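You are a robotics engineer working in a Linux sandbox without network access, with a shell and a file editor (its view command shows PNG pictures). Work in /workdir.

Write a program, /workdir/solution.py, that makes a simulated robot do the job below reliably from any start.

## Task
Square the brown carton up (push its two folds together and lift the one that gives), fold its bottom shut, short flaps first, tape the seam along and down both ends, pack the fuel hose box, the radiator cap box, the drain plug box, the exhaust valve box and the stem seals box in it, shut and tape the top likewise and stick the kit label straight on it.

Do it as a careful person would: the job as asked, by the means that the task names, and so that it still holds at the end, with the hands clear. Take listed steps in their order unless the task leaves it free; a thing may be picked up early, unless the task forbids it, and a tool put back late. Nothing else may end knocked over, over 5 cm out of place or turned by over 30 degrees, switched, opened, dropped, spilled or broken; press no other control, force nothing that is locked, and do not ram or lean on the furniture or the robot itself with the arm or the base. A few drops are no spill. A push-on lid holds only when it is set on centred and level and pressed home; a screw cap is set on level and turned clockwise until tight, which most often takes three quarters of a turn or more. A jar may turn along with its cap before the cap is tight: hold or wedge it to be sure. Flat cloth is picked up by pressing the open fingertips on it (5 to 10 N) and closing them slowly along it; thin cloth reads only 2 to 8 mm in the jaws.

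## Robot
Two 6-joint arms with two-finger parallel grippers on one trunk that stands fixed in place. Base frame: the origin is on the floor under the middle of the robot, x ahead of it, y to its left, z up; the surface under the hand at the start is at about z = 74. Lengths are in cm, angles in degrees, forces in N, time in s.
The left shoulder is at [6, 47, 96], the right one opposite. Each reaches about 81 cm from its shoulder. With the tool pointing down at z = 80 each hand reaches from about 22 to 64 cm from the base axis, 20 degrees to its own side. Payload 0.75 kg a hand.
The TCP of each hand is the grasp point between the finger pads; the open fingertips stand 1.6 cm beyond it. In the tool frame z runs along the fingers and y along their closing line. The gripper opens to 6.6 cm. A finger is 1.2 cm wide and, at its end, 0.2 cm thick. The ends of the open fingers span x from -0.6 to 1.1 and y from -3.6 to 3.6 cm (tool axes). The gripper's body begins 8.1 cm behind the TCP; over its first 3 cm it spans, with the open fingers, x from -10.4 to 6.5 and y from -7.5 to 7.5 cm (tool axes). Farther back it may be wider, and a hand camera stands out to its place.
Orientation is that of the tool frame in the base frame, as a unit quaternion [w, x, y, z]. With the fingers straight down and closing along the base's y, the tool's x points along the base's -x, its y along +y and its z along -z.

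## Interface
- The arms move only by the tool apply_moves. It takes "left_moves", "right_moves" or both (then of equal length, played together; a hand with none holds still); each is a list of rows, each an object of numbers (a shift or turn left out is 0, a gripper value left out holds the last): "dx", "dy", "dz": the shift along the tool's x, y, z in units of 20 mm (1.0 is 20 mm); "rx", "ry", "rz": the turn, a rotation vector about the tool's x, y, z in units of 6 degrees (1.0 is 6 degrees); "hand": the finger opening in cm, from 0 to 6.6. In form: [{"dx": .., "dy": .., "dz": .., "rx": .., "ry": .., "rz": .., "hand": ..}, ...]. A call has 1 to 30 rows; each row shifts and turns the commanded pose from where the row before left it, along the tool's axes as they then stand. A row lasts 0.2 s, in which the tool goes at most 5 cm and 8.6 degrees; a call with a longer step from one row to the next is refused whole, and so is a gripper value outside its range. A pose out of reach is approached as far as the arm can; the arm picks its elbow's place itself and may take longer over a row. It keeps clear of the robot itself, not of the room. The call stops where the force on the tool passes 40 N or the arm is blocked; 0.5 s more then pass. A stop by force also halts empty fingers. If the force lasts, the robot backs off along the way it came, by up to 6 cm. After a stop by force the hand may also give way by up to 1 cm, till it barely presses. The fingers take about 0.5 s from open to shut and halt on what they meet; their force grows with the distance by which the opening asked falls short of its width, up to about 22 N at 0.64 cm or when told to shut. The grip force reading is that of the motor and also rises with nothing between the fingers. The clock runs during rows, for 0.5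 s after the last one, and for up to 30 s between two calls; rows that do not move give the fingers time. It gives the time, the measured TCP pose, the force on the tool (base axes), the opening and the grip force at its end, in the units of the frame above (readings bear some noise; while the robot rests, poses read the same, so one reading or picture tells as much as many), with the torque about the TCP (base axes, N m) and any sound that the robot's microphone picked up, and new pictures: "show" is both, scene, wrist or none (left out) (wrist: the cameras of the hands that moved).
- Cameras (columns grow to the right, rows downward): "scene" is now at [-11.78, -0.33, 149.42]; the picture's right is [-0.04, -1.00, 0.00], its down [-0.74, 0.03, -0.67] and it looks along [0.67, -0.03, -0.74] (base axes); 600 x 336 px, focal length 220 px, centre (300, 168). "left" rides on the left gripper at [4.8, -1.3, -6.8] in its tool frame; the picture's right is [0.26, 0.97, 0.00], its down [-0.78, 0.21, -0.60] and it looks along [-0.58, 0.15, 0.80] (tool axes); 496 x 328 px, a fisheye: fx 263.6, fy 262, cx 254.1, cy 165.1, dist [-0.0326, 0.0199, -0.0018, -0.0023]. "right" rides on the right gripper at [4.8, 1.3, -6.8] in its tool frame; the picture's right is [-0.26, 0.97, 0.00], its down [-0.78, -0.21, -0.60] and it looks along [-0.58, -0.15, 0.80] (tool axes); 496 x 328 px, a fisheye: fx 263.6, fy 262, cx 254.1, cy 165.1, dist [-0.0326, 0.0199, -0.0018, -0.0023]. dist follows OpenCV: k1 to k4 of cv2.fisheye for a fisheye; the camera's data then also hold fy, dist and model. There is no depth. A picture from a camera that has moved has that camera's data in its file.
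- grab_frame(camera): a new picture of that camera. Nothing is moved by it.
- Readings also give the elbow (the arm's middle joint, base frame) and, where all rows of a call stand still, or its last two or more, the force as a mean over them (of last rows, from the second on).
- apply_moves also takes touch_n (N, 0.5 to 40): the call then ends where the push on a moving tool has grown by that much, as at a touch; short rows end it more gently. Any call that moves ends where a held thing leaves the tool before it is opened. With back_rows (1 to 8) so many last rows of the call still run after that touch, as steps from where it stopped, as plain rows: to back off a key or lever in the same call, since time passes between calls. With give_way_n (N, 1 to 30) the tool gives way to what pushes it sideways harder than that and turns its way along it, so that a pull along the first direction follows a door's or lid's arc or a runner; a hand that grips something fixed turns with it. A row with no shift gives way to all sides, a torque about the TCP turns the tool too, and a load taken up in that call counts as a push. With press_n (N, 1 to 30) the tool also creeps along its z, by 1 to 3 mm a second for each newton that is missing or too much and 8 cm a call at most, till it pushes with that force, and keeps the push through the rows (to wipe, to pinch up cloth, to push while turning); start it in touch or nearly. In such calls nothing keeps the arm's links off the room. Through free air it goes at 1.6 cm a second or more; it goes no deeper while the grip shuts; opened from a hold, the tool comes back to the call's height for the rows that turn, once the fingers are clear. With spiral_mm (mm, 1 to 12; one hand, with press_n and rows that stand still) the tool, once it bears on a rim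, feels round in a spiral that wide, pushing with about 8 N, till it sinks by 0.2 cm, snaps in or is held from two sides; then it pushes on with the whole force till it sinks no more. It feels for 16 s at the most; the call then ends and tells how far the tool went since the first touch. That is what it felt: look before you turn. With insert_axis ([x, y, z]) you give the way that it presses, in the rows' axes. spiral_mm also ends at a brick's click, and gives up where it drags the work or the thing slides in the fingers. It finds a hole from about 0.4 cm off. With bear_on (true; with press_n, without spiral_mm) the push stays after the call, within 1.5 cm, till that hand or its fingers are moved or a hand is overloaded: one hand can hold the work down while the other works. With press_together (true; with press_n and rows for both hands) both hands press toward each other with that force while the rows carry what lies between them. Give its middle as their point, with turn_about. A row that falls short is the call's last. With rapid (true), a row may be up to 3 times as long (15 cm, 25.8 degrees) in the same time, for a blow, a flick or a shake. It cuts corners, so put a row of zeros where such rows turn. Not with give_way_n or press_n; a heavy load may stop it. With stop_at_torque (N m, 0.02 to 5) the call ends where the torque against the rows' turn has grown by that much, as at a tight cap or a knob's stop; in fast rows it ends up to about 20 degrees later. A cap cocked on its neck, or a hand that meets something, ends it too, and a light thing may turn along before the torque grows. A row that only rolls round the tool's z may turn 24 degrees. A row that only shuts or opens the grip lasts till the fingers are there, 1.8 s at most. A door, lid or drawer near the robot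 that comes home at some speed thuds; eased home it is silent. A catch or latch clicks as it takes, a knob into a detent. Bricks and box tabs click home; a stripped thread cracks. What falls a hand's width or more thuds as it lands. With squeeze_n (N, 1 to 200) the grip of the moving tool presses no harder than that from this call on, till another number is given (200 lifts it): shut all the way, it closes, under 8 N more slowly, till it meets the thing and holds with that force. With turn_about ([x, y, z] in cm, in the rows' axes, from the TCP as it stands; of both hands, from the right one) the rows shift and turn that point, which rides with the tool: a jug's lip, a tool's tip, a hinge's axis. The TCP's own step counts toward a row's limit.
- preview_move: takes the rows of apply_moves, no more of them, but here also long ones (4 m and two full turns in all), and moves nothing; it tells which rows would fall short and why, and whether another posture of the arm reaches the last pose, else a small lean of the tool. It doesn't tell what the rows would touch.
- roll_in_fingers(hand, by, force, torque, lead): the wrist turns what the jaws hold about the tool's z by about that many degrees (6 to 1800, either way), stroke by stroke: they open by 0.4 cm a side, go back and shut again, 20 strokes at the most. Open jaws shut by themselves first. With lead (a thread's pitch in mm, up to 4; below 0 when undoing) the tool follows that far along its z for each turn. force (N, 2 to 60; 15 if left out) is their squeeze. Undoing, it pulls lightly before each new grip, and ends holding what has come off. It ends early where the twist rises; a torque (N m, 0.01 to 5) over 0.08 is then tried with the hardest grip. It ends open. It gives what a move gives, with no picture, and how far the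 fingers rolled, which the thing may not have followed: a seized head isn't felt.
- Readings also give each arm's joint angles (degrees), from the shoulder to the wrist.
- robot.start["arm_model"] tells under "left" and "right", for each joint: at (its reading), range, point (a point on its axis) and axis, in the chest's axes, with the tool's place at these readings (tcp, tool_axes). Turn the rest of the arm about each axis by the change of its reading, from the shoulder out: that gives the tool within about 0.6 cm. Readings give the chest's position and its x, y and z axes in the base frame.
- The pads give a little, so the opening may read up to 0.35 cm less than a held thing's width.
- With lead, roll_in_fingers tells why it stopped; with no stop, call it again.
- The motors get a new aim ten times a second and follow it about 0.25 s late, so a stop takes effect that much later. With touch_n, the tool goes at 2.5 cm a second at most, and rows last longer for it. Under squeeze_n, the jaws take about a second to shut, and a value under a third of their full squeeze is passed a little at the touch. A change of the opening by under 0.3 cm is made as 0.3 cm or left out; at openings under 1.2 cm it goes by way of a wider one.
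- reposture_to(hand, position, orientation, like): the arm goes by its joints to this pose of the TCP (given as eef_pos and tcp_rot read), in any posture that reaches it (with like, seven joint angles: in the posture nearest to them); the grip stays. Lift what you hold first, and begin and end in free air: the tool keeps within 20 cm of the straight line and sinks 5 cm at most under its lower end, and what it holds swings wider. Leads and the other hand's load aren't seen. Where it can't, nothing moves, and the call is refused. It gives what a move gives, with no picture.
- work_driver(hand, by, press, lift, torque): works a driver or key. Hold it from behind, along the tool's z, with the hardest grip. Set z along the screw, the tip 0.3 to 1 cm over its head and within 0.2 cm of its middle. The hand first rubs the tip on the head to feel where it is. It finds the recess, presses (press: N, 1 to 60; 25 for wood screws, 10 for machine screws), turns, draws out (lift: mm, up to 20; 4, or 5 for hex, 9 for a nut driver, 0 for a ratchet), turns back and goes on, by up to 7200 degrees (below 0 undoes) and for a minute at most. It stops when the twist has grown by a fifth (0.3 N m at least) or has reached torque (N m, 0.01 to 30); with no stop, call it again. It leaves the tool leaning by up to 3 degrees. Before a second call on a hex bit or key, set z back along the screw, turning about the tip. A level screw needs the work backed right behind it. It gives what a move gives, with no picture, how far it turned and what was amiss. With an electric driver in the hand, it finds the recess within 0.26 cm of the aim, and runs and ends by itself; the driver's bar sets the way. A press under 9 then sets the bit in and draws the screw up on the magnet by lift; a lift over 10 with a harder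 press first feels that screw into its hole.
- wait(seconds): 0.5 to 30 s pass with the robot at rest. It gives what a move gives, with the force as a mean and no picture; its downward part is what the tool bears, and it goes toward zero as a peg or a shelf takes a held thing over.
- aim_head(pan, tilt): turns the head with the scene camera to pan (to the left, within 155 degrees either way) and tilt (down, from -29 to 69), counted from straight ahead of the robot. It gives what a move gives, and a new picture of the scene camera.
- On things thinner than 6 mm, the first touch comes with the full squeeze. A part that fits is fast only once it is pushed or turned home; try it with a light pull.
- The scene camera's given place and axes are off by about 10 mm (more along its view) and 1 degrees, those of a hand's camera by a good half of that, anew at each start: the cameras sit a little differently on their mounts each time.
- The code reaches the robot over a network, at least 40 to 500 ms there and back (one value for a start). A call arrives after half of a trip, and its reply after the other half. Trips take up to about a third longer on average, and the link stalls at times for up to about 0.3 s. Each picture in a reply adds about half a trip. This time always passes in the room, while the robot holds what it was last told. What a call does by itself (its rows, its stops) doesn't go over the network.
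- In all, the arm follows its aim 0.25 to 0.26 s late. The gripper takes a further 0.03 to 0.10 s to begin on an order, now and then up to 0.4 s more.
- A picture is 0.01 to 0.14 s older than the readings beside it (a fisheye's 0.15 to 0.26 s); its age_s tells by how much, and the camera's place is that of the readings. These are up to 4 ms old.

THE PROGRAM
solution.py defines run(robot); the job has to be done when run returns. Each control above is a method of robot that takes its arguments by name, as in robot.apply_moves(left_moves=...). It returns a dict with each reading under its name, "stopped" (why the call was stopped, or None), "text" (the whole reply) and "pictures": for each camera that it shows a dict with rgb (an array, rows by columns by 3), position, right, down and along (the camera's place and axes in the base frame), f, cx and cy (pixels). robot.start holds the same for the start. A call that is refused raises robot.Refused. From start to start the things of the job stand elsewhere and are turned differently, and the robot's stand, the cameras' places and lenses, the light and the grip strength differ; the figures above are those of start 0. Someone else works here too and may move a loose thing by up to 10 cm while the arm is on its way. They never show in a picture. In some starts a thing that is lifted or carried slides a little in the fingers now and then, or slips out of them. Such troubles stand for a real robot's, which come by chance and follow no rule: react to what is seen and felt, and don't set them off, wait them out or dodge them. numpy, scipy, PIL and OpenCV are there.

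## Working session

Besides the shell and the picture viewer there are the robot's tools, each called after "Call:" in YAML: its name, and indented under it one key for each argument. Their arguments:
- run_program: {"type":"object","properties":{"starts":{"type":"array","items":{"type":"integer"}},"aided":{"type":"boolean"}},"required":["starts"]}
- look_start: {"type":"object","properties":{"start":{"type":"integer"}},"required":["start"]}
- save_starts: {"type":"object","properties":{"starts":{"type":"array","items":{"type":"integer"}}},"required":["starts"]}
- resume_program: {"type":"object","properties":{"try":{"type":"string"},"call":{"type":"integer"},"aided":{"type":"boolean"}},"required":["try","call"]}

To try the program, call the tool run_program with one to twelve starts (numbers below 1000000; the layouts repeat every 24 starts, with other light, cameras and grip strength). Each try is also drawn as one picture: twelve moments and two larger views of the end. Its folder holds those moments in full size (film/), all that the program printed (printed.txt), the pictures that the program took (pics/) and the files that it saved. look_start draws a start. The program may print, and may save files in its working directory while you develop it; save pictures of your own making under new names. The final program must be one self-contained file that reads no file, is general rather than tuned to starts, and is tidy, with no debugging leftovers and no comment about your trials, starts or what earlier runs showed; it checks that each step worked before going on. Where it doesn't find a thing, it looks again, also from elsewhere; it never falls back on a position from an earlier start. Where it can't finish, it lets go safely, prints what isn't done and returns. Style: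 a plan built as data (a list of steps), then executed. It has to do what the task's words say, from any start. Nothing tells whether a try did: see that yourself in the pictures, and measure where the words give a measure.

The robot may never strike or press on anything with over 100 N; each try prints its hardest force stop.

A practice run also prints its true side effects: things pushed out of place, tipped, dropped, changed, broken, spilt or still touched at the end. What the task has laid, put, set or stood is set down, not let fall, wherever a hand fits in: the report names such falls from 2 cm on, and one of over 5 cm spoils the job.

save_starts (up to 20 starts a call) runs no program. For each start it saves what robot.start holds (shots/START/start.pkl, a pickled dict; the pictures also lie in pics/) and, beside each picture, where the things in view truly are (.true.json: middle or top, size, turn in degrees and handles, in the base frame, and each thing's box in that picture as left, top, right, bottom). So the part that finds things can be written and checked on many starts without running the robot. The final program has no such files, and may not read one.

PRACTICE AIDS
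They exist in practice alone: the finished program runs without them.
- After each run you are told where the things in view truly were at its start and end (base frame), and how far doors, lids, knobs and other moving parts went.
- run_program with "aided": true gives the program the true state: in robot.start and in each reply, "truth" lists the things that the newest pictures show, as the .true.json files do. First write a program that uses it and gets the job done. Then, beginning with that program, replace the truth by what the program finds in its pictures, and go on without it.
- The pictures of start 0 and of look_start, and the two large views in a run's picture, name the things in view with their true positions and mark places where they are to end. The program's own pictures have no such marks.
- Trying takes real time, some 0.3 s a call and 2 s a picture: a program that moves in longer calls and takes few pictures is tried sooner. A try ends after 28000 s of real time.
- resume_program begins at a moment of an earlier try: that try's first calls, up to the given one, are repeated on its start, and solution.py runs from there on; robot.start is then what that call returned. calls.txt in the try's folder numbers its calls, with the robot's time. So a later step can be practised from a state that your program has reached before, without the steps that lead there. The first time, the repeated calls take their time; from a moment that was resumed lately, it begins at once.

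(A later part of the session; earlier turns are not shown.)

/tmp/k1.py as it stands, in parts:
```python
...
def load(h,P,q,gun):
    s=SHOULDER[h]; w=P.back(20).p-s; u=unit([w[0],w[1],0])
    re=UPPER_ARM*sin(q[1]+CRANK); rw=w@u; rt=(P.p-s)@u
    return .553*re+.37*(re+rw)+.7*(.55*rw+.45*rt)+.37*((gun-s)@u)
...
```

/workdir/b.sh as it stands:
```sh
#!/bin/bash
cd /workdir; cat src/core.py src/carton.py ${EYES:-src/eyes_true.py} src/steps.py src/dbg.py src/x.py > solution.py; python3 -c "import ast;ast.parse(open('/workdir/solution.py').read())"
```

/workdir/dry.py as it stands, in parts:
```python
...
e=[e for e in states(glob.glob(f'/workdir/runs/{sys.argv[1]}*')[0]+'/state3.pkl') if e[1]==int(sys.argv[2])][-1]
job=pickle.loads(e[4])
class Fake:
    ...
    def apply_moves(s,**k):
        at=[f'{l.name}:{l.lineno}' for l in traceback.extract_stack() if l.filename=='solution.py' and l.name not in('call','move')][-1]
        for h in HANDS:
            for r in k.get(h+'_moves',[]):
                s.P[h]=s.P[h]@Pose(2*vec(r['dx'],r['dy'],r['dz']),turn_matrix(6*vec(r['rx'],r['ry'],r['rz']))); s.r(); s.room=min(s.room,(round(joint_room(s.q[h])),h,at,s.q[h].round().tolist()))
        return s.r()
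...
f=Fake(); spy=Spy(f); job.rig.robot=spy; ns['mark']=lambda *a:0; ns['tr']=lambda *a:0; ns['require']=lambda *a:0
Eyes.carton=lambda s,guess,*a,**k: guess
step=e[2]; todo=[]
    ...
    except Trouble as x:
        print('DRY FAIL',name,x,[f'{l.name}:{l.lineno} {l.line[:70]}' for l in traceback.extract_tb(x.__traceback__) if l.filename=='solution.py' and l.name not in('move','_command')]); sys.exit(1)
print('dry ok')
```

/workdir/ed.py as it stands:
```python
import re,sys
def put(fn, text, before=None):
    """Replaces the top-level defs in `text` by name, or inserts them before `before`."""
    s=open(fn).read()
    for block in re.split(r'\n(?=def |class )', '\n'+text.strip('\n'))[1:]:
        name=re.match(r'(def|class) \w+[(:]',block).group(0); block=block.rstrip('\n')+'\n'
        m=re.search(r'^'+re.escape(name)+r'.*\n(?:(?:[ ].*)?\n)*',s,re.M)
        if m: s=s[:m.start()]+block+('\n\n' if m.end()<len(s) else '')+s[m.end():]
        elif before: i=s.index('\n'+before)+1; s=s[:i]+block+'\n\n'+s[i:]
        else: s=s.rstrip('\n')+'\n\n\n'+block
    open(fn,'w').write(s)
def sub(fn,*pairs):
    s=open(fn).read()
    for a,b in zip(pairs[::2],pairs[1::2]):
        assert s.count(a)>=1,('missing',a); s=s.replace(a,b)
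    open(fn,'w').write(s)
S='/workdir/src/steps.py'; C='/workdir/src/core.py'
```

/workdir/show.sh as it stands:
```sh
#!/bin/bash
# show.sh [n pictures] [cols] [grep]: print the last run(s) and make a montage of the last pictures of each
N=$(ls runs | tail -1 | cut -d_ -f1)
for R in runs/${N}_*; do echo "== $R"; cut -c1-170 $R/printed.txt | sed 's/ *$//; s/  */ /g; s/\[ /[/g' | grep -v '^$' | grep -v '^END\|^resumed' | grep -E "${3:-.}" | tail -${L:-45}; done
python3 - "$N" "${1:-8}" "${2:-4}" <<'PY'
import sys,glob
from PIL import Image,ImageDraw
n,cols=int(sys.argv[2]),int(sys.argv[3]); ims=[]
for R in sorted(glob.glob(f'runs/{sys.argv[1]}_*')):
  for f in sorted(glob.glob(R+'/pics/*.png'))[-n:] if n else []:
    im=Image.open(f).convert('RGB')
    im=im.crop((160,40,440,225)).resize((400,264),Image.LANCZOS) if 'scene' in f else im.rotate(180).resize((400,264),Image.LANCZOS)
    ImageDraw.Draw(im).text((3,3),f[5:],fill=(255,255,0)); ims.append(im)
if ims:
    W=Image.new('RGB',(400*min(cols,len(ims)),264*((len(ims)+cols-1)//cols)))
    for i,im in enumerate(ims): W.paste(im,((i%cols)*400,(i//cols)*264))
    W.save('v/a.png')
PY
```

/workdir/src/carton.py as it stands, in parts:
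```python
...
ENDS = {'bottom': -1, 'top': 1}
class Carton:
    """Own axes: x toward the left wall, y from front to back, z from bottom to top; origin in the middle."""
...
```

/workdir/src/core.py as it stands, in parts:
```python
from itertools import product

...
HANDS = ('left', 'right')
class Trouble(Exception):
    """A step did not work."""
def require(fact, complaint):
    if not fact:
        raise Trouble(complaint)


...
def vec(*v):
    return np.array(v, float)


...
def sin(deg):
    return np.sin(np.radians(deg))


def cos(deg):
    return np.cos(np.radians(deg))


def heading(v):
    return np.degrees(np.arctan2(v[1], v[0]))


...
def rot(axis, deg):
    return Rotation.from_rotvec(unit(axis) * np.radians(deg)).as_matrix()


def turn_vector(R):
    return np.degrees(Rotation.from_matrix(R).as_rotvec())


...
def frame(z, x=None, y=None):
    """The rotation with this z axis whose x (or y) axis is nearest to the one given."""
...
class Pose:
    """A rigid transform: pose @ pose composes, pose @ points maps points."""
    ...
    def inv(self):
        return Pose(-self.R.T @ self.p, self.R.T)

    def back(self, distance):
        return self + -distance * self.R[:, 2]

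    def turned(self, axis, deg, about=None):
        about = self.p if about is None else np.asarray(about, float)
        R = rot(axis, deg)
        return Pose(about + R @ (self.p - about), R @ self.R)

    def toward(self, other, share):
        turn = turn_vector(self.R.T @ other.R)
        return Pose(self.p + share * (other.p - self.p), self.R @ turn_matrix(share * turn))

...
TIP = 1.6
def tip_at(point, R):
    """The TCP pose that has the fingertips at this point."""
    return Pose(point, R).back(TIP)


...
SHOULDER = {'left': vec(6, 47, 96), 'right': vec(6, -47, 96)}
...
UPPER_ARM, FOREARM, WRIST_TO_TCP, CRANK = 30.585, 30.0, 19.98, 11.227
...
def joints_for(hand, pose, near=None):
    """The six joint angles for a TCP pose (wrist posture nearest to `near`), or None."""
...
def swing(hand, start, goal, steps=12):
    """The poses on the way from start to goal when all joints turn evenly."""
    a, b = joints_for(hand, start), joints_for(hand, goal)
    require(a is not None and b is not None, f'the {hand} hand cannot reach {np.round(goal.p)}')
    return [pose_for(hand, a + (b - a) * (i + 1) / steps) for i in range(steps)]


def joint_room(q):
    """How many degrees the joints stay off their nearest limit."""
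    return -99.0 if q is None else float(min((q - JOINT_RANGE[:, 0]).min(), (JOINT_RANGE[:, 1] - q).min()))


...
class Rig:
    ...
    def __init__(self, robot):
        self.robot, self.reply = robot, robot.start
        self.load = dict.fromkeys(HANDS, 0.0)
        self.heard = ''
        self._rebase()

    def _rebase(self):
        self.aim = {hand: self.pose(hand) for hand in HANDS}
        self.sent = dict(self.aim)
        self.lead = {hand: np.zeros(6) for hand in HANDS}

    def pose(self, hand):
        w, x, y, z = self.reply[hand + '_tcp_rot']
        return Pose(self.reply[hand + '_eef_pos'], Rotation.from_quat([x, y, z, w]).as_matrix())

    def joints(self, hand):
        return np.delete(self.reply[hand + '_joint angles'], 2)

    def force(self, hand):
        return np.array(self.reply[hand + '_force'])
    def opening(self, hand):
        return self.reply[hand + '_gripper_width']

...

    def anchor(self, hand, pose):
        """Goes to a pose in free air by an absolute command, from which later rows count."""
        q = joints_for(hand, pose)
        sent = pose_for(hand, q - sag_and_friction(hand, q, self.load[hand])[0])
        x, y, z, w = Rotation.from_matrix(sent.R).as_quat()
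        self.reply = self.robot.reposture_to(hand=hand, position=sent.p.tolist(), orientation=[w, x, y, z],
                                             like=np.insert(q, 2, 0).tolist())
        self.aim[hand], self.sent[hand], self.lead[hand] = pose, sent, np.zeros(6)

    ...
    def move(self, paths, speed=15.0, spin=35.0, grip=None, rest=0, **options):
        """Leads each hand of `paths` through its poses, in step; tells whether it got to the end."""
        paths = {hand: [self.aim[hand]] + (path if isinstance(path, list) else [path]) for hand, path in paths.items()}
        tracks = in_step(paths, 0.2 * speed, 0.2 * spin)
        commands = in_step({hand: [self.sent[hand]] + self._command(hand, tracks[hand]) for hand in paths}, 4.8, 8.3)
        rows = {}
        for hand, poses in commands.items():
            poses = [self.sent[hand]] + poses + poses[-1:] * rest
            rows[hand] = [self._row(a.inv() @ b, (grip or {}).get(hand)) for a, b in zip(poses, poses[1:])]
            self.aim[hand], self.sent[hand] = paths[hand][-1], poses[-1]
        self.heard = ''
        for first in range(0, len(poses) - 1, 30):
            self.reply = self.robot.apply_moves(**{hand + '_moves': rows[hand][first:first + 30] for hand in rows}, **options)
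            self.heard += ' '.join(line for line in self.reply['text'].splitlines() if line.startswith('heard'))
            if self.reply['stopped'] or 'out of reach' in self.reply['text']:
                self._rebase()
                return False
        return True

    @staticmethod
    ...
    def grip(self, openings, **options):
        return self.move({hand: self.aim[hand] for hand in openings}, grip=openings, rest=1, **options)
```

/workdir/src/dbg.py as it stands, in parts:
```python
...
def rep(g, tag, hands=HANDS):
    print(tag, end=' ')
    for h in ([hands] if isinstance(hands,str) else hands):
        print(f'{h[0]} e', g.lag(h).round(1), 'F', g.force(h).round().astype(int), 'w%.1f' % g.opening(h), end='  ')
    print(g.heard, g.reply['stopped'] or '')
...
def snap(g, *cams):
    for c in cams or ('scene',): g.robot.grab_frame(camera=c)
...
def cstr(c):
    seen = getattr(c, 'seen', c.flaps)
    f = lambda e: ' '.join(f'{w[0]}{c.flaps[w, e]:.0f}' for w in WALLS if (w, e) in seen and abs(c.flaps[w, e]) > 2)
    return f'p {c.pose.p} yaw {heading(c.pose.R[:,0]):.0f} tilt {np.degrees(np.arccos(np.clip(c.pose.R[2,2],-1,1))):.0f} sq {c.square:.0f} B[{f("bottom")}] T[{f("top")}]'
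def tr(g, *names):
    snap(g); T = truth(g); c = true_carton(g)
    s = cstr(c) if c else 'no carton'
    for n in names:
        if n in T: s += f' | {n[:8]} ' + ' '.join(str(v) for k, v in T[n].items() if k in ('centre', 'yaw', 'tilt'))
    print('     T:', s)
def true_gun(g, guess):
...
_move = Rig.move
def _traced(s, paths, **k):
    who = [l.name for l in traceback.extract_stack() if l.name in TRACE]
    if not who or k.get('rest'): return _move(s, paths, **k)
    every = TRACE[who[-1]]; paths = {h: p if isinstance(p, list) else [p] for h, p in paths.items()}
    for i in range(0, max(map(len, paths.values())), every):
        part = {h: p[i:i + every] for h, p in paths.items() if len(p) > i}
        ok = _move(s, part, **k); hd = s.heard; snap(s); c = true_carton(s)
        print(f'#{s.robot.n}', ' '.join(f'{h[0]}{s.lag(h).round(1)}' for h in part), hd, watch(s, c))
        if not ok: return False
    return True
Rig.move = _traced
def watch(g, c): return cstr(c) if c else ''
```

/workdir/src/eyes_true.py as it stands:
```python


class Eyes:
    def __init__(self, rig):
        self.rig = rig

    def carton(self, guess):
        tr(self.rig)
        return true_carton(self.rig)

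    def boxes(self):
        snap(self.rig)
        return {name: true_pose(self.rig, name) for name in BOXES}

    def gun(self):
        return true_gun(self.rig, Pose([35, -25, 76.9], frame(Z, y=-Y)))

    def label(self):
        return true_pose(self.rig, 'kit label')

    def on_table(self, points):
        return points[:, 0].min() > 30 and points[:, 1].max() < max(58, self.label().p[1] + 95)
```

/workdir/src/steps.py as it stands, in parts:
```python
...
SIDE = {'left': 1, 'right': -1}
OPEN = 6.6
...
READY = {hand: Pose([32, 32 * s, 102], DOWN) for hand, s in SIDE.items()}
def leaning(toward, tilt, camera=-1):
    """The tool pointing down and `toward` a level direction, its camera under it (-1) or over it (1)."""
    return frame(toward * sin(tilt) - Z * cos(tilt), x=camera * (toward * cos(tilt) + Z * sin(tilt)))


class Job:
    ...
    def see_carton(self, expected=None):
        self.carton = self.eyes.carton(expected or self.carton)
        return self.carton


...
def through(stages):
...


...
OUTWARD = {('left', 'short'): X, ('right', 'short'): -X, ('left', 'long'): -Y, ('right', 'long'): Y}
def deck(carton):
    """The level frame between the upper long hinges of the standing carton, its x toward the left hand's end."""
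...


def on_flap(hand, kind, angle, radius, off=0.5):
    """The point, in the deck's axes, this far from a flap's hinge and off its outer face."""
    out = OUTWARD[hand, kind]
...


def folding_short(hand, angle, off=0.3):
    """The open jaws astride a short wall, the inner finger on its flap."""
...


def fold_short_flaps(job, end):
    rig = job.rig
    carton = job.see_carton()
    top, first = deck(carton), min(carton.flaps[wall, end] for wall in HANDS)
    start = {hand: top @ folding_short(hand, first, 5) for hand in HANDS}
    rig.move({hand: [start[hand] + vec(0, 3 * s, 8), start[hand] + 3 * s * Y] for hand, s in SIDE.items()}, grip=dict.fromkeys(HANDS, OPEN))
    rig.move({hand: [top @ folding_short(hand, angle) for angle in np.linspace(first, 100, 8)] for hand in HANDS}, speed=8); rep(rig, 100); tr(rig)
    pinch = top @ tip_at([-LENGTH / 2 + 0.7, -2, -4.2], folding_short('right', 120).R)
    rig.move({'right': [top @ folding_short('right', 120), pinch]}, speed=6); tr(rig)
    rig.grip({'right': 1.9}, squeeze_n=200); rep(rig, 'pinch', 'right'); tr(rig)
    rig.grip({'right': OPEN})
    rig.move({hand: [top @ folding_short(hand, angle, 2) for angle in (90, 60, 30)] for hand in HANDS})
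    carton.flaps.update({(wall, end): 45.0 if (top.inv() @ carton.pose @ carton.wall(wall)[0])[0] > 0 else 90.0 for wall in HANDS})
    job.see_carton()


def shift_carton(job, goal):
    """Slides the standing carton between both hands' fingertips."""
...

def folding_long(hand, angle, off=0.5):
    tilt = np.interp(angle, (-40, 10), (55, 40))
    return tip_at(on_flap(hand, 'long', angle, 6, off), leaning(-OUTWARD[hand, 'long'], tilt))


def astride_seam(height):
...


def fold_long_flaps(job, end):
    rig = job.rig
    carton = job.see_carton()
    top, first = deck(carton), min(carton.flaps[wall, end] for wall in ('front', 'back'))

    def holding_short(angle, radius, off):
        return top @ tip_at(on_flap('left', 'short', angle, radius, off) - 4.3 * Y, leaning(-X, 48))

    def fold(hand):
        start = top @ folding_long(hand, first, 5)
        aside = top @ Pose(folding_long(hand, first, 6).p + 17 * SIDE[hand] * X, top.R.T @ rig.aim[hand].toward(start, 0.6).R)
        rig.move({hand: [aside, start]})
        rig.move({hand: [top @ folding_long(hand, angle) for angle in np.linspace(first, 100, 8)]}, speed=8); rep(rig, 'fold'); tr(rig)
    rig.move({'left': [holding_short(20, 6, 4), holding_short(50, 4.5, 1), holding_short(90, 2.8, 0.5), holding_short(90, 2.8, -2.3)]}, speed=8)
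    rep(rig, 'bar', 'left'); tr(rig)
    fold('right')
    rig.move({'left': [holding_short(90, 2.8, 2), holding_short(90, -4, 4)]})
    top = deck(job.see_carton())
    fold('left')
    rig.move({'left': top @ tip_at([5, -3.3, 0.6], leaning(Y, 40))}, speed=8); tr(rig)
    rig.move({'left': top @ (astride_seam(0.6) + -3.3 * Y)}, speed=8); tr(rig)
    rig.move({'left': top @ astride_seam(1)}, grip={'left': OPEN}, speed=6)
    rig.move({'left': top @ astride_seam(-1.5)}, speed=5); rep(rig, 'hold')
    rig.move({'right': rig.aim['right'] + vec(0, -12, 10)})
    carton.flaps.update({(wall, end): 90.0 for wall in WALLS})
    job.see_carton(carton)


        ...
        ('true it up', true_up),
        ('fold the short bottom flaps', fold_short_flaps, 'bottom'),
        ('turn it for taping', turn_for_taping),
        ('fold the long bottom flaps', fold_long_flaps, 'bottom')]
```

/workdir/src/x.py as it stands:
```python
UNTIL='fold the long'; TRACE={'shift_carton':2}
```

View /workdir/v/a.png

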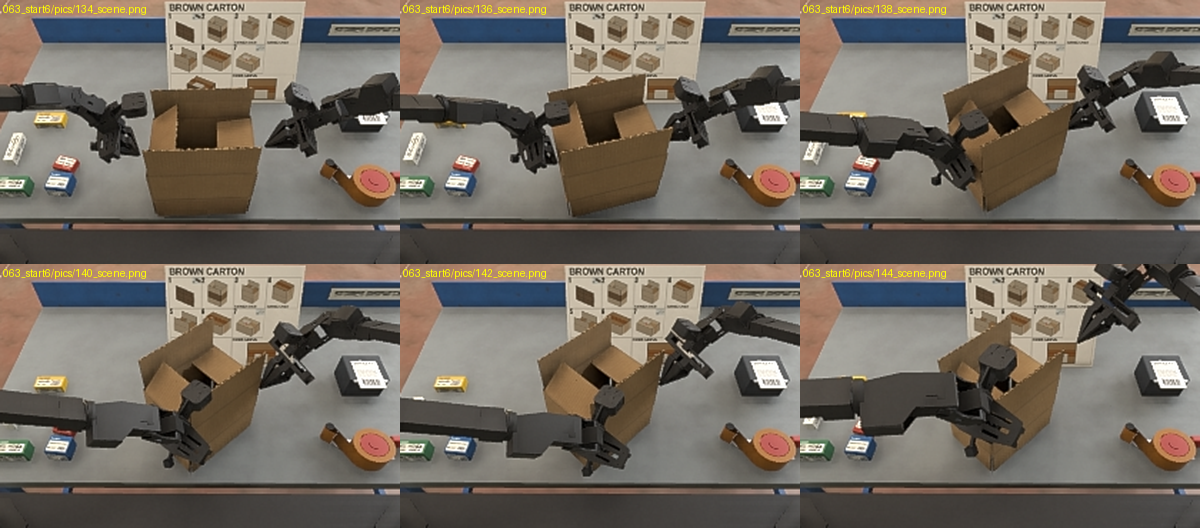

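```bash
cd /workdir && cat > /tmp/e.py <<'EOF'
from ed import *
import re
sub(C,'''            if self.reply['stopped'] or 'out of reach' in self.reply['text']:
                self._rebase()
                return False
        return True
''','''            stop = self.reply['stopped'] or ('out of reach' if 'out of reach' in self.reply['text'] else '')
            if stop:
                aims = dict(self.aim)
                self._rebase()
                require('left the tool' in stop or 'touch_n' in options, f'a move was stopped: {stop}')
                if 'touch_n' in options:
                    return False
                done = (first + int(re.search(r'row (\\d+)', stop)[1])) / len(poses)
                onward = {hand: track[int(done * len(track)):] for hand, track in tracks.items()}
                return self.move(aims | onward, speed, spin, grip, rest, **options)
        return True
''','''        self._rebase()

    def _rebase(self):
        self.aim = {hand: self.pose(hand) for hand in HANDS}
        self.sent = dict(self.aim)
        self.lead = {hand: np.zeros(6) for hand in HANDS}
''','''        self.aim = {hand: self.pose(hand) for hand in HANDS}
        self.sent = dict(self.aim)
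        self.lead = {hand: np.zeros(6) for hand in HANDS}

    def _rebase(self):
        """After a stop, commands both hands anew to where they stand."""
        for hand in HANDS:
            try:
                self.anchor(hand, self.pose(hand), self.joints(hand))
            except self.robot.Refused:
                self.aim[hand] = self.sent[hand] = self.pose(hand); print('REFUSED')
''','''    def anchor(self, hand, pose):''','''    def anchor(self, hand, pose, near=None):''','''        q = joints_for(hand, pose)
        sent =''','''        q = joints_for(hand, pose, near)
        sent =''','from itertools import product','import re\nfrom itertools import product')
s=open(S).read()
s=re.sub(r'def shift_carton.*?(?=def folding_long)','',s,flags=re.S)
s=s.replace("""        ('fold the short bottom flaps', fold_short_flaps, 'bottom'),
        ('turn it for taping', turn_for_taping),
""","""        ('turn it for taping', turn_for_taping, 'bottom'),
        ('fold the short bottom flaps', fold_short_flaps, 'bottom'),
""")
open(S,'w').write(s)
put(S,'''
def flap_grips(top, angle, skew=0.0):
    """The hands' poses that hold both upper short flaps at this angle, the walls `skew` off square."""
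    grips = {}
    for hand, s in SIDE.items():
        lean = 0 if hand == 'left' else (heading(top.R[:, 0]) % 360 - 90) / 3
        wall = top @ Pose(on_flap(hand, 'short', 0, 0, 0), rot(Z, skew) @ rot(Y, -s * angle))
        grips[hand] = wall @ Pose([0, 0, 7.2], rot(X, -lean) @ frame(-Z, x=Y))
    return grips

def take_short_flaps(job, end):
    rig = job.rig
    carton = job.see_carton()
    top = deck(carton)
    grips = flap_grips(top, min(-8, np.mean([carton.flaps[wall, end] for wall in HANDS])), ENDS[end] * (90 - carton.square))
    rig.move({hand: [grips[hand].back(6) + 8 * s * Y, grips[hand].back(6), grips[hand]] for hand, s in SIDE.items()}, grip=dict.fromkeys(HANDS, OPEN))
    rig.grip(dict.fromkeys(HANDS, 0), squeeze_n=200); rep(rig, 'flaps')
    require(all(0.1 < rig.opening(hand) < 0.8 for hand in HANDS), 'the short flaps were missed')
    return top

def let_go_of_flaps(rig):
    rig.grip(dict.fromkeys(HANDS, OPEN))
    rig.move({hand: rig.aim[hand].back(6) for hand in HANDS})

def true_up(job):
    rig, over = job.rig, 43
    for _ in range(4):
        top = take_short_flaps(job, 'bottom')
        rig.move(through([flap_grips(top, -8, skew) for skew in (0, over / 2, over, over / 2, 0)]), spin=20)
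        let_go_of_flaps(rig)
        skew = job.see_carton(Carton(job.carton.pose)).square - 90
        if abs(skew) < 4:
            return
        over = 43 - skew if skew < 0 else -25
    raise Trouble('the carton does not stay square')

def turn_for_taping(job, end):
    rig = job.rig
    here = take_short_flaps(job, end)
    there = Pose([35, max(-8, job.gun.p[1] + 18, job.label.p[1] + 24), here.p[2]], rot(Z, 143))
    rig.move(through([flap_grips(here.toward(there, share), -12) for share in np.linspace(0, 1, 7)]), speed=8, spin=25)
    let_go_of_flaps(rig)
    job.carton.pose = there @ here.inv() @ job.carton.pose
''','def folding_long')
sub(S,"""    rig.move({hand: [start[hand] + vec(0, 3 * s, 8), start[hand] + 3 * s * Y] for hand, s in SIDE.items()}, grip=dict.fromkeys(HANDS, OPEN))
""","""    rig.move({hand: [start[hand] + 8 * Z, start[hand]] for hand in HANDS}, grip=dict.fromkeys(HANDS, OPEN))
""","folding_short(hand, first, 5)","folding_short(hand, first, 4)","rig.grip({'right': 1.9}, squeeze_n=200)","rig.grip({'right': 1.3}, squeeze_n=200)")
EOF
python3 /tmp/e.py; echo "UNTIL='zzz'" > src/x.py; ./b.sh; ./dry.py 061 88; sed -i "s/^job=pickle.loads(e\[4\])/job=pickle.loads(e[4])\nif len(sys.argv)>3: job.label.p[1]=-24/" dry.py; ./dry.py 061 88 x
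```

```text
Traceback (most recent call last):
  File "/workdir/./dry.py", line 33, in <module>
    with contextlib.redirect_stdout(io.StringIO()): action(job,*args)
                                                    ~~~~~~^^^^^^^^^^^
  File "solution.py", line 599, in fold_short_flaps
    rig.move({hand: [start[hand] + 8 * Z, start[hand]] for hand in HANDS}, grip=dict.fromkeys(HANDS, OPEN))
    ~~~~~~~~^^^^^^^^^^^^^^^^^^^^^^^^^^^^^^^^^^^^^^^^^^^^^^^^^^^^^^^^^^^^^^^^^^^^^^^^^^^^^^^^^^^^^^^^^^^^^^^
  File "solution.py", line 790, in _traced
    if not who or k.get('rest'): return _move(s, paths, **k)
                                        ~~~~~^^^^^^^^^^^^^^^
  File "solution.py", line 249, in move
    tracks = in_step(paths, 0.2 * speed, 0.2 * spin)
  File "solution.py", line 171, in in_step
    turns = swing(hand, a, b, count) if a.gap(b)[1] > 25 else line
            ~~~~~^^^^^^^^^^^^^^^^^^^
  File "solution.py", line 155, in swing
    return [pose_for(hand, a + (b - a) * (i + 1) / steps) for i in range(steps)]
                                ~~^~~
TypeError: unsupported operand type(s) for -: 'NoneType' and 'float'
Traceback (most recent call last):
  File "/workdir/./dry.py", line 34, in <module>
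    with contextlib.redirect_stdout(io.StringIO()): action(job,*args)
                                                    ~~~~~~^^^^^^^^^^^
  File "solution.py", line 599, in fold_short_flaps
    rig.move({hand: [start[hand] + 8 * Z, start[hand]] for hand in HANDS}, grip=dict.fromkeys(HANDS, OPEN))
    ~~~~~~~~^^^^^^^^^^^^^^^^^^^^^^^^^^^^^^^^^^^^^^^^^^^^^^^^^^^^^^^^^^^^^^^^^^^^^^^^^^^^^^^^^^^^^^^^^^^^^^^
  File "solution.py", line 790, in _traced
    if not who or k.get('rest'): return _move(s, paths, **k)
                                        ~~~~~^^^^^^^^^^^^^^^
  File "solution.py", line 249, in move
    tracks = in_step(paths, 0.2 * speed, 0.2 * spin)
  File "solution.py", line 171, in in_step
    turns = swing(hand, a, b, count) if a.gap(b)[1] > 25 else line
            ~~~~~^^^^^^^^^^^^^^^^^^^
  File "solution.py", line 155, in swing
    return [pose_for(hand, a + (b - a) * (i + 1) / steps) for i in range(steps)]
                                ~~^~~
TypeError: unsupported operand type(s) for -: 'NoneType' and 'float'
```

```bash
cd /workdir && cat > /tmp/e.py <<'EOF'
from ed import *
sub(C,"""    require(a is not None and b is not None, f'the {hand} hand cannot reach {np.round(goal.p)}')
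""","""    if a is None or b is None:
        raise Trouble(f'the {hand} hand cannot reach {np.round(goal.p)}')
""","""        paths = {hand: [self.aim[hand]] + (path if isinstance(path, list) else [path]) for hand, path in paths.items()}
""","""        paths = {hand: [self.aim[hand]] + [within_reach(hand, pose) for pose in np.atleast_1d(path)] for hand, path in paths.items()}
""")
put(C,'''
def within_reach(hand, pose):
    """The pose, leant about the fingertips as far as it takes to keep the elbow bent."""
    tips = pose.back(-TIP).p
    for lean in range(35):
        leant = pose.turned(np.cross(pose.R[:, 2], tips - SHOULDER[hand]), lean, tips)
        if np.linalg.norm(leant.back(WRIST_TO_TCP).p - SHOULDER[hand]) < 59.5:
            if lean: LEANS.append((hand, lean))
            return leant
    return pose
''','def joint_room')
sub('src/dbg.py',"def _traced(s, paths, **k):\n","LEANS = []\ndef _traced(s, paths, **k):\n    try: return _traced2(s, paths, **k)\n    finally:\n        if LEANS and max(l for h, l in LEANS) > 3: print('   lean', max(LEANS, key=lambda e: e[1]), [f'{l.name}:{l.lineno}' for l in traceback.extract_stack()][-2], file=sys.__stdout__ if 'dry' in sys.argv[0] else None)\n        LEANS.clear()\ndef _traced2(s, paths, **k):\n")
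sub('dry.py',"('call','move')","('call','move','_traced','_traced2','grip')","('move','_command')","('move','_command','_traced','_traced2','in_step','swing')")
EOF
python3 /tmp/e.py; ./b.sh; ./dry.py 061 88;  ./dry.py 061 88 x
```

```text
   lean ('right', 9) fold_short_flaps:611
dry ok
   lean ('right', 16) fold_short_flaps:611
   lean ('right', 5) fold_short_flaps:612
fold the short bottom flaps 9 left fold_short_flaps:611 [88.0, -7.0, 127.0, -54.0, 53.0, 166.0]
dry ok
```

Call:
resume_program:
  try: "061_start6"
  call: 88
  aided: true

```text
start 6: the program crashed; ended at 180 s after 15 calls; force stops 0; side effects: kit carton right is still touched; kit carton left bottom is still touched; kit carton right bottom is still touched; picture: runs/064_start6/film.png
truly, at the start (base frame, cm): brown carton middle [43.5, -1.5, 74.2], turned -90.0 degrees; fuel hose box middle [44.0, 20.5, 76.0], turned -93.0 degrees; brown carton inside top [39.0, -1.5, 82.8], turned -90.0 degrees; radiator cap box middle [34.8, 38.8, 76.0], turned -96.0 degrees; drain plug box middle [62.0, 18.9, 75.3], turned -63.0 degrees; exhaust valve box middle [52.5, 25.9, 75.4], turned 75.0 degrees; stem seals box middle [42.1, 39.4, 75.1], turned 74.0 degrees; kit label middle [58.5, -50.5, 81.5], turned -90.0 degrees; brown carton back bottom flap middle [34.1, -18.5, 75.2], turned to 0.0 degrees (shut 90.0, open 0.0); brown carton front bottom flap middle [34.1, -1.5, 74.2], turned to 0.0 degrees (shut 90.0, open 0.0); brown carton back wall middle [43.5, -18.5, 75.2], turned to 178.0 degrees (shut 90.0, open 0.0); brown carton left bottom flap middle [34.5, 2.0, 74.9], turned to 0.0 degrees (shut 90.0, open 0.0); brown carton left wall middle [43.5, 2.0, 74.9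], turned to 2.0 degrees (shut 90.0, open 0.0); brown carton back top flap middle [52.9, -18.5, 75.2], turned to 0.0 degrees (shut 90.0, open 0.0); brown carton front top flap middle [52.9, -1.5, 74.2], turned to 0.0 degrees (shut 90.0, open 0.0); brown carton left top flap middle [52.5, 2.0, 74.9], turned to 0.0 degrees (shut 90.0, open 0.0)
truly, at the end (base frame, cm): brown carton middle [29.8, -15.1, 87.7], turned -36.0 degrees; fuel hose box middle [33.9, 52.2, 76.0], turned -90.0 degrees; brown carton inside top [34.9, -8.1, 92.1], turned -36.0 degrees; radiator cap box middle [34.8, 38.8, 76.0], turned -96.0 degrees; drain plug box middle [60.0, 48.6, 75.3], turned -89.0 degrees; exhaust valve box middle [47.8, 56.1, 75.4], turned -178.0 degrees; stem seals box middle [42.1, 39.4, 75.1], turned 74.0 degrees; kit label middle [58.5, -50.5, 81.5], turned -90.0 degrees; brown carton right bottom flap middle [44.1, -14.6, 88.2], turned to 165.1 degrees (shut 90.0, open 0.0); brown carton left bottom flap middle [28.6, -3.7, 92.2], turned to 91.3 degrees (shut 90.0, open 0.0); brown carton right wall middle [45.0, -15.3, 87.7], turned to 88.2 degrees (shut 90.0, open 0.0); brown carton left wall middle [25.2, -1.1, 87.6], turned to 88.2 degrees (shut 90.0, open 0.0); brown carton right top flap middle [45.0, -15.3, 78.7], turned to 0.4 degrees (shut 90.0, open 0.0); brown carton back bottom flap middle [40.4, -1.2, 97.0], turned to -1.5 degrees (shut 90.0, open 0.0); brown carton back wall middle [40.3, -1.3, 87.7], turned to 91.8 degrees (shut 90.0, open 0.0); brown carton left top flap middle [25.1, -1.1, 78.7], turned to -0.5 degrees (shut 90.0, open 0.0)
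truly, parts that move: brown carton back bottom flap turns from 90 (shut) to 0 (open) degrees: 0 at the start, -1.5 to 0 on the way, -1.5 at the end; brown carton front bottom flap turns from 90 (shut) to 0 (open) degrees: 0 at the start, -1.9 to 0 on the way, -1.9 at the end; brown carton back wall turns from 90 (shut) to 0 (open) degrees: 178 at the start, 90.7 to 178 on the way, 91.8 at the end; brown carton left bottom flap turns from 90 (shut) to 0 (open) degrees: 0 at the start, -10.8 to 91.5 on the way, 91.3 at the end; brown carton left wall turns from 90 (shut) to 0 (open) degrees: 2 at the start, 2 to 89.3 on the way, 88.2 at the end; brown carton back top flap turns from 90 (shut) to 0 (open) degrees: 0 at the start, 0 to 0 on the way, 0 at the end; brown carton front top flap turns from 90 (shut) to 0 (open) degrees: 0 at the start, 0 to 0 on the way, 0 at the end; brown carton left top flap turns from 90 (shut) to 0 (open) degrees: 0 at the start, -0.5 to 0 on the way, -0.5 at the end
                                                                                                                                                                                                                                                                                                                                                                                                                                                                                                                                                                                                                                                                                                                                                                                                                                                                                                                                                                                                                                                                                                                                                                                                                     
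Traceback (most recent call last):
  File "solution.py", line 753, in run
    action(job, *args); spy.step += 1; mark(job, name)
    ~~~~~~^^^^^^^^^^^^
  File "solution.py", line 615, in fold_short_flaps
    rig.grip({'right': 1.3}, squeeze_n=200); rep(rig, 'pinch', 'right'); tr(rig)
    ~~~~~~~~^^^^^^^^^^^^^^^^^^^^^^^^^^^^^^^
  File "solution.py", line 290, in grip
    return self.move({hand: self.aim[hand] for hand in openings}, grip=openings, rest=1, **options)
           ~~~~~~~~~^^^^^^^^^^^^^^^^^^^^^^^^^^^^^^^^^^^^^^^^^^^^^^^^^^^^^^^^^^^^^^^^^^^^^^^^^^^^^^^
  File "solution.py", line 802, in _traced
    try: return _traced2(s, paths, **k)
                ~~~~~~~~^^^^^^^^^^^^^^^
  File "solution.py", line 808, in _traced2
    if not who or k.get('rest'): return _move(s, paths, **k)
                                        ~~~~~^^^^^^^^^^^^^^^
  File "solution.py", line 281, in move
    return self.move(aims | onward, speed, spin, grip, rest, **options)
           ~~~~~~~~~^^^^^^^^^^^^^^^^^^^^^^^^^^^^^^^^^^^^^^^^^^^^^^^^^^^
TypeError: _traced() takes 2 positional arguments but 6 were given
```

```bash
cd /workdir && ./show.sh 6 3
```

```text
== runs/064_start6
 T: p [35.3 0.8 87.6] yaw 93 tilt 180 sq 88 B[r-4 l-2] T[]
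flaps l e [-0. 0. -0.] F [1 -1 2] w0.3 r e [-0.1 0. -0.1] F [-2 -4 3] w0.3
@94 t170 turn it for taping
 T: p [35.2 -8.3 87.6] yaw 145 tilt 180 sq 87 B[r-4 l-3] T[]
 lean ('right', 12) fold_short_flaps:611
100 l e [0.5 -0.2 1.5] F [0 2 6] w6.6 r e [-0.3 0.5 0.8] F [4 5 4] w6.6
 T: p [35.5 -8.2 87.6] yaw 145 tilt 180 sq 88 B[r82 l83] T[]
 T: p [35.6 -8.3 87.6] yaw 145 tilt 180 sq 88 B[r114 l89] T[]
 !! stop at call 101 row 1 (right hand): the held thing left the tool; the commanded
Traceback (most recent call last):
 File "solution.py", line 753, in run
 action(job, *args); spy.step += 1; mark(job, name)
 ~~~~~~^^^^^^^^^^^^
 File "solution.py", line 615, in fold_short_flaps
 rig.grip({'right': 1.3}, squeeze_n=200); rep(rig, 'pinch', 'right'); tr(rig)
 ~~~~~~~~^^^^^^^^^^^^^^^^^^^^^^^^^^^^^^^
 File "solution.py", line 290, in grip
 return self.move({hand: self.aim[hand] for hand in openings}, grip=openings, rest=1, **options)
 ~~~~~~~~~^^^^^^^^^^^^^^^^^^^^^^^^^^^^^^^^^^^^^^^^^^^^^^^^^^^^^^^^^^^^^^^^^^^^^^^^^^^^^^^
 File "solution.py", line 802, in _traced
 try: return _traced2(s, paths, **k)
 ~~~~~~~~^^^^^^^^^^^^^^^
 File "solution.py", line 808, in _traced2
 if not who or k.get('rest'): return _move(s, paths, **k)
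 ~~~~~^^^^^^^^^^^^^^^
 File "solution.py", line 281, in move
 return self.move(aims | onward, speed, spin, grip, rest, **options)
 ~~~~~~~~~^^^^^^^^^^^^^^^^^^^^^^^^^^^^^^^^^^^^^^^^^^^^^^^^^^^
TypeError: _traced() takes 2 positional arguments but 6 were given
```

```bash
cd /workdir && cat > /tmp/e.py <<'EOF'
from ed import *
sub(C,"self.move(aims | onward, speed, spin, grip, rest, **options)","self.move(aims | onward, speed=speed, spin=spin, grip=grip, rest=rest, **options)")
put(S,'''
def gun_grip(pitch):
    """The hand on the tape gun's handle; the gun's axes: origin in the roller, y to the handle, z along the roller."""
    return Pose([3.3, 17.8, 0], frame([0, -cos(pitch), -sin(pitch)], x=[0, -sin(pitch), cos(pitch)]))

def rolling(top, x, z, lean):
    """The gun over the seam, its roller at x and z in the deck's axes, leaning ahead."""
    return top @ Pose([x, 0, z], frame(Y, y=[sin(lean), 0, cos(lean)]))

def take_gun(job):
    rig = job.rig
    grip = job.gun @ gun_grip(55)
    rig.move({'right': swing('right', rig.aim['right'], grip.back(10) + 8 * Z) + [grip.back(7)]}, grip={'right': OPEN})
    snap(rig, 'right'); job.gun = job.eyes.gun(); grip = job.gun @ gun_grip(55)
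    rig.move({'right': [grip.back(5), grip]}, speed=6)
    rig.grip({'right': 0}, squeeze_n=200); rep(rig, 'gun', 'right')
    rig.load['right'] = 1
    rig.move({'right': grip + 20 * Z}, speed=5)
    job.hold = gun_grip(50)
    rig.move({'right': swing('right', rig.aim['right'], rolling(deck(job.carton), -19, 5, -10) @ job.hold)}, spin=25)

def tape_seam(job):
    rig = job.rig
    top = deck(job.see_carton())
    job.hold = job.eyes.held_gun(job.hold)

    def roll(*stages, speed=5):
        rig.move({'right': [rolling(top, *stage) @ job.hold for stage in stages]}, speed=speed, spin=25)
    roll((-17, 2, -15), (-16.5, -5, -20), speed=8)
    roll((-11, -5, -20), (-11, -1, -20), (-11.8, 1, -20), (-12.5, 3, -20), (-11.3, 2.6, -10), (-11, 0.6, -5), (-3, 0.5, 0))
    aside = tip_at([0, -6, 0], leaning(Y, 45))
    rig.move({'left': [top @ astride_seam(4), top @ (astride_seam(4) + -9 * Y), top @ (aside + vec(3, -5, 4))]}, grip={'left': 3})
    rig.move({'left': [top @ aside + 3 * Z, top @ aside + -1.5 * Z]}, speed=6)
    roll((9, 0.5, 30), (12, 0.6, 45), (13.6, 0.6, 58), (12.8, -1, 62), (11.5, -2, 62), (11, -5.3, 62))
    roll((13, -5.3, 40), (16, -5, 25), (20, -3, 25), (24, 1, 20), (22, 10, 0), speed=7)

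def lay_gun_down(job):
    rig = job.rig
    top = deck(job.carton)
    rig.move({'left': [rig.aim['left'] + 6 * Z, READY['left']]})
    grip = job.gun @ job.hold
    over = rolling(top, -19, 10, -10) @ job.hold
    rig.move({'right': [over] + swing('right', over, grip + 20 * Z) + [grip + 4 * Z]}, speed=12, spin=25)
    rig.move({'right': grip}, speed=3); rep(rig, 'down', 'right')
    rig.load['right'] = 0
    rig.grip({'right': OPEN})
    rig.move({'right': [grip.back(8), grip.back(10) + 8 * Z]})
    rig.move({'right': swing('right', rig.aim['right'], READY['right'])}); tr(rig, 'red tape gun')
''','PLAN')
sub(S,"fold_long_flaps, 'bottom')]","""fold_long_flaps, 'bottom'),
        ('take the tape gun', take_gun),
        ('tape the bottom', tape_seam),
        ('lay the gun down', lay_gun_down)]""")
open('src/eyes_true.py','a').write('''
    def held_gun(self, hold):
        snap(self.rig)
        H = true_gun(self.rig, self.rig.pose('right') @ hold.inv()).inv() @ self.rig.pose('right')
        print('hold', H.p, turn_vector(hold.R.T @ H.R))
        return H
''')
sub('src/dbg.py',"def watch(g, c): return cstr(c) if c else ''","""def watch(g, c):
    job = g.robot.job
    if g.load['right'] and hasattr(job, 'hold') and c:
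        P = true_gun(g, g.pose('right') @ job.hold.inv()); Q = deck(c).inv() @ P
        return f'roller {Q.p} lean {heading((Q.R[2,1], Q.R[0,1])):.0f} c {c.pose.p[:2]} ' + cstr(c).split(' sq ')[1]
    return cstr(c) if c else ''""")
EOF
python3 /tmp/e.py; echo "UNTIL='zzz'; TRACE={'roll':1}" > src/x.py; sed -i 's/^Eyes.carton=/Eyes.held_gun=Eyes.carton=/' dry.py; ./b.sh; ./dry.py 064 94;  ./dry.py 061 88 x
```

```text
   lean ('right', 9) fold_short_flaps:617
dry ok
   lean ('right', 16) fold_short_flaps:617
   lean ('right', 5) fold_short_flaps:618
fold the short bottom flaps 9 left fold_short_flaps:617 [88.0, -7.0, 127.0, -54.0, 53.0, 166.0]
   lean ('right', 4) roll:719
dry ok
```

Call:
resume_program:
  try: "064_start6"
  call: 94
  aided: true

```text
start 6: the program ran to its end; ended at 227 s after 35 calls; force stops 0; side effects: kit carton back bottom is still touched; kit tape gun is still touched; picture: runs/065_start6/film.png
truly, at the start (base frame, cm): brown carton middle [43.5, -1.5, 74.2], turned -90.0 degrees; fuel hose box middle [44.0, 20.5, 76.0], turned -93.0 degrees; brown carton inside top [39.0, -1.5, 82.8], turned -90.0 degrees; radiator cap box middle [34.8, 38.8, 76.0], turned -96.0 degrees; drain plug box middle [62.0, 18.9, 75.3], turned -63.0 degrees; exhaust valve box middle [52.5, 25.9, 75.4], turned 75.0 degrees; stem seals box middle [42.1, 39.4, 75.1], turned 74.0 degrees; kit label middle [58.5, -50.5, 81.5], turned -90.0 degrees; brown carton back bottom flap middle [34.1, -18.5, 75.2], turned to 0.0 degrees (shut 90.0, open 0.0); brown carton front bottom flap middle [34.1, -1.5, 74.2], turned to 0.0 degrees (shut 90.0, open 0.0); brown carton back wall middle [43.5, -18.5, 75.2], turned to 178.0 degrees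 (shut 90.0, open 0.0); brown carton left bottom flap middle [34.5, 2.0, 74.9], turned to 0.0 degrees (shut 90.0, open 0.0); brown carton left wall middle [43.5, 2.0, 74.9], turned to 2.0 degrees (shut 90.0, open 0.0); brown carton back top flap middle [52.9, -18.5, 75.2], turned to 0.0 degrees (shut 90.0, open 0.0); brown carton front top flap middle [52.9, -1.5, 74.2], turned to 0.0 degrees (shut 90.0, open 0.0); brown carton left top flap middle [52.5, 2.0, 74.9], turned to 0.0 degrees (shut 90.0, open 0.0)
truly, at the end (base frame, cm): brown carton middle [31.2, -8.7, 87.6], turned -5.0 degrees; fuel hose box middle [33.9, 52.2, 76.0], turned -90.0 degrees; brown carton inside top [31.9, 0.0, 92.1], turned -5.0 degrees; radiator cap box middle [34.8, 38.8, 76.0], turned -96.0 degrees; drain plug box middle [60.0, 48.6, 75.3], turned -89.0 degrees; exhaust valve box middle [47.8, 56.1, 75.4], turned -178.0 degrees; kit label middle [58.5, -50.5, 81.5], turned -90.0 degrees; brown carton left bottom flap middle [24.4, 0.5, 92.3], turned to 90.0 degrees (shut 90.0, open 0.0); brown carton back bottom flap middle [32.9, 4.3, 92.7], turned to 90.3 degrees (shut 90.0, open 0.0); red tape gun middle [35.7, -49.5, 96.8], turned 89.0 degrees; brown carton front bottom flap middle [31.2, -8.4, 97.0], turned to 3.5 degrees (shut 90.0, open 0.0); brown carton left wall middle [20.1, 1.0, 87.6], turned to 87.7 degrees (shut 90.0, open 0.0); brown carton back wall middle [33.3, 8.6, 87.6], turned to 92.3 degrees (shut 90.0, open 0.0); brown carton right bottom flap middle [40.1, -0.5, 92.3], turned to 90.0 degrees (shut 90.0, open 0.0); brown carton right wall middle [44.4, -1.0, 87.6], turned to 87.7 degrees (shut 90.0, open 0.0); brown carton left top flap middle [20.1, 1.0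, 78.7], turned to -0.5 degrees (shut 90.0, open 0.0)
truly, parts that move: brown carton back bottom flap turns from 90 (shut) to 0 (open) degrees: 0 at the start, -1.5 to 90.3 on the way, 90.3 at the end; brown carton front bottom flap turns from 90 (shut) to 0 (open) degrees: 0 at the start, -1.8 to 6.4 on the way, 3.5 at the end; brown carton back wall turns from 90 (shut) to 0 (open) degrees: 178 at the start, 87.9 to 178 on the way, 92.3 at the end; brown carton left bottom flap turns from 90 (shut) to 0 (open) degrees: 0 at the start, -10.8 to 121.1 on the way, 90 at the end; brown carton left wall turns from 90 (shut) to 0 (open) degrees: 2 at the start, 2 to 92.1 on the way, 87.7 at the end; brown carton back top flap turns from 90 (shut) to 0 (open) degrees: 0 at the start, -0.3 to 2.8 on the way, -0 at the end; brown carton front top flap turns from 90 (shut) to 0 (open) degrees: 0 at the start, -3.1 to 3.2 on the way, 1.1 at the end; brown carton left top flap turns from 90 (shut) to 0 (open) degrees: 0 at the start, -0.5 to 0 on the way, -0.5 at the end
```

```bash
cd /workdir && L=70 ./show.sh 6 3
```

```text
== runs/065_start6
 T: p [35.2 -8.3 87.6] yaw 145 tilt 180 sq 87 B[r-4 l-3] T[]
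 lean ('right', 12) fold_short_flaps:617
100 l e [0.5 -0.3 1.5] F [0 3 6] w6.6 r e [-0.3 0.5 0.7] F [4 4 4] w6.6
 T: p [35.5 -8.2 87.6] yaw 145 tilt 180 sq 88 B[r83 l84] T[]
 T: p [35.5 -8.3 87.6] yaw 145 tilt 180 sq 88 B[r114 l90] T[]
pinch r e [0.1 -0. 0.3] F [1 -1 3] w1.4
 T: p [35.1 -8.3 87.6] yaw 144 tilt 180 sq 88 B[r162 l93] T[]
 T: p [35.2 -8.3 87.6] yaw 144 tilt 180 sq 88 B[r88 l52] T[]
@105 t181 fold the short bottom flaps
 T: p [35.2 -8.3 87.6] yaw 144 tilt 180 sq 88 B[r88 l52] T[]
bar l e [0.3 -0.4 2.6] F [0 -1 17] w6.6
 T: p [34.2 -8.4 87.7] yaw 139 tilt 180 sq 88 B[r88 l118] T[b3]
fold l e [0.8 0.3 1.1] F [-1 10 15] w6.6 r e [-0.1 -0.1 0.3] F [-8 -11 11] w6.6
 T: p [37.1 -1.8 87.6] yaw 159 tilt 180 sq 88 B[f6 r88 l121] T[]
 T: p [37.2 -1.6 87.6] yaw 159 tilt 180 sq 88 B[f6 r88 l87] T[f-3]
fold l e [0.7 0.4 1.4] F [2 6 13] w6.5 r e [-0.1 0. 0.3] F [-3 -6 8] w6.6
 T: p [37.2 -1.6 87.6] yaw 159 tilt 180 sq 88 B[f4 r90 b90 l90] T[f-3]
 T: p [34.6 -0.4 87.6] yaw 167 tilt 180 sq 92 B[f4 r90 b84 l90] T[]
 T: p [32.4 0.1 87.6] yaw 171 tilt 180 sq 91 B[f4 r90 b86 l90] T[f3]
hold l e [0.4 -0.5 2.9] F [0 -2 20] w6.6 r e [-0. -0. -0.] F [-1 -2 2] w6.6
 T: p [32.2 -0. 87.6] yaw 175 tilt 180 sq 88 B[f4 r90 b90 l90] T[]
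@124 t212 fold the long bottom flaps
gun r e [-0.2 0.1 -0.1] F [0 -1 3] w2.2
TROUBLE the right hand cannot reach [57. -2. 115.] ['take_gun:710', 'swing:155']
```

```bash
cd /workdir && cat > /tmp/e.py <<'EOF'
from ed import *
put(S,'''
def folding_long(hand, angle, off=0.5):
    tilt = np.interp(angle, (-40, 10), (55, 40))
    return tip_at(on_flap(hand, 'long', angle, 6, off) + 5.5 * X, rot(Y, 15 * SIDE[hand] - 5) @ leaning(-OUTWARD[hand, 'long'], tilt))
''')
sub(S,"holding_short(90, 2.8, -2.3)]}, speed=8)","holding_short(90, 2.8, -2.3)]}, speed=8, grip={'left': 0})",
"rig.move({hand: [aside, start]})","rig.move({hand: [aside, start]}, grip={hand: 0})")
EOF
python3 /tmp/e.py; ./b.sh; ./dry.py 065 105
```

```text
dry ok
```

Call:
resume_program:
  try: "065_start6"
  call: 105
  aided: true

```text
start 6: the program ran to its end; ended at 226 s after 24 calls; force stops 0; side effects: kit tape gun is still touched; picture: runs/066_start6/film.png
truly, at the start (base frame, cm): brown carton middle [43.5, -1.5, 74.2], turned -90.0 degrees; fuel hose box middle [44.0, 20.5, 76.0], turned -93.0 degrees; brown carton inside top [39.0, -1.5, 82.8], turned -90.0 degrees; radiator cap box middle [34.8, 38.8, 76.0], turned -96.0 degrees; drain plug box middle [62.0, 18.9, 75.3], turned -63.0 degrees; exhaust valve box middle [52.5, 25.9, 75.4], turned 75.0 degrees; stem seals box middle [42.1, 39.4, 75.1], turned 74.0 degrees; kit label middle [58.5, -50.5, 81.5], turned -90.0 degrees; brown carton back bottom flap middle [34.1, -18.5, 75.2], turned to 0.0 degrees (shut 90.0, open 0.0); brown carton front bottom flap middle [34.1, -1.5, 74.2], turned to 0.0 degrees (shut 90.0, open 0.0); brown carton back wall middle [43.5, -18.5, 75.2], turned to 178.0 degrees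 (shut 90.0, open 0.0); brown carton left bottom flap middle [34.5, 2.0, 74.9], turned to 0.0 degrees (shut 90.0, open 0.0); brown carton left wall middle [43.5, 2.0, 74.9], turned to 2.0 degrees (shut 90.0, open 0.0); brown carton back top flap middle [52.9, -18.5, 75.2], turned to 0.0 degrees (shut 90.0, open 0.0); brown carton front top flap middle [52.9, -1.5, 74.2], turned to 0.0 degrees (shut 90.0, open 0.0); brown carton left top flap middle [52.5, 2.0, 74.9], turned to 0.0 degrees (shut 90.0, open 0.0)
truly, at the end (base frame, cm): brown carton middle [35.2, -22.5, 87.6], turned 18.0 degrees; fuel hose box middle [33.9, 52.2, 76.0], turned -90.0 degrees; brown carton inside top [32.5, -14.3, 92.1], turned 18.0 degrees; radiator cap box middle [34.8, 38.8, 76.0], turned -96.0 degrees; drain plug box middle [60.0, 48.6, 75.3], turned -89.0 degrees; exhaust valve box middle [47.8, 56.1, 75.4], turned -178.0 degrees; stem seals box middle [42.1, 39.4, 75.1], turned 74.0 degrees; kit label middle [58.5, -50.5, 81.5], turned -90.0 degrees; red tape gun middle [35.7, -49.6, 96.7], turned 89.0 degrees; brown carton back wall middle [30.5, -5.8, 87.6], turned to 92.3 degrees (shut 90.0, open 0.0); brown carton back bottom flap middle [30.6, -6.2, 97.0], turned to 5.7 degrees (shut 90.0, open 0.0); brown carton back top flap middle [30.4, -5.7, 78.3], turned to -0.9 degrees (shut 90.0, open 0.0); brown carton left bottom flap middle [25.4, -16.7, 92.4], turned to 88.9 degrees (shut 90.0, open 0.0); brown carton right bottom flap middle [40.3, -11.6, 92.4], turned to 88.5 degrees (shut 90.0, open 0.0); brown carton left wall middle [21.2, -17.8, 87.6], turned to 87.7 degrees (shut 90.0, open 0.0); brown carton front bottom flap middle [34.1, -19.2, 95.2], turned to 53.1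 degrees (shut 90.0, open 0.0)
truly, parts that move: brown carton back bottom flap turns from 90 (shut) to 0 (open) degrees: 0 at the start, -1.5 to 14.1 on the way, 5.7 at the end; brown carton front bottom flap turns from 90 (shut) to 0 (open) degrees: 0 at the start, -1.8 to 90.3 on the way, 53.1 at the end; brown carton back wall turns from 90 (shut) to 0 (open) degrees: 178 at the start, 90.4 to 178 on the way, 92.3 at the end; brown carton left bottom flap turns from 90 (shut) to 0 (open) degrees: 0 at the start, -2.6 to 125 on the way, 88.9 at the end; brown carton left wall turns from 90 (shut) to 0 (open) degrees: 2 at the start, 2 to 89.6 on the way, 87.7 at the end; brown carton back top flap turns from 90 (shut) to 0 (open) degrees: 0 at the start, -1.6 to 4.9 on the way, -0.9 at the end; brown carton front top flap turns from 90 (shut) to 0 (open) degrees: 0 at the start, 0 to 18.4 on the way, 18.4 at the end; brown carton left top flap turns from 90 (shut) to 0 (open) degrees: 0 at the start, -0.5 to 1.3 on the way, 1.1 at the end
```

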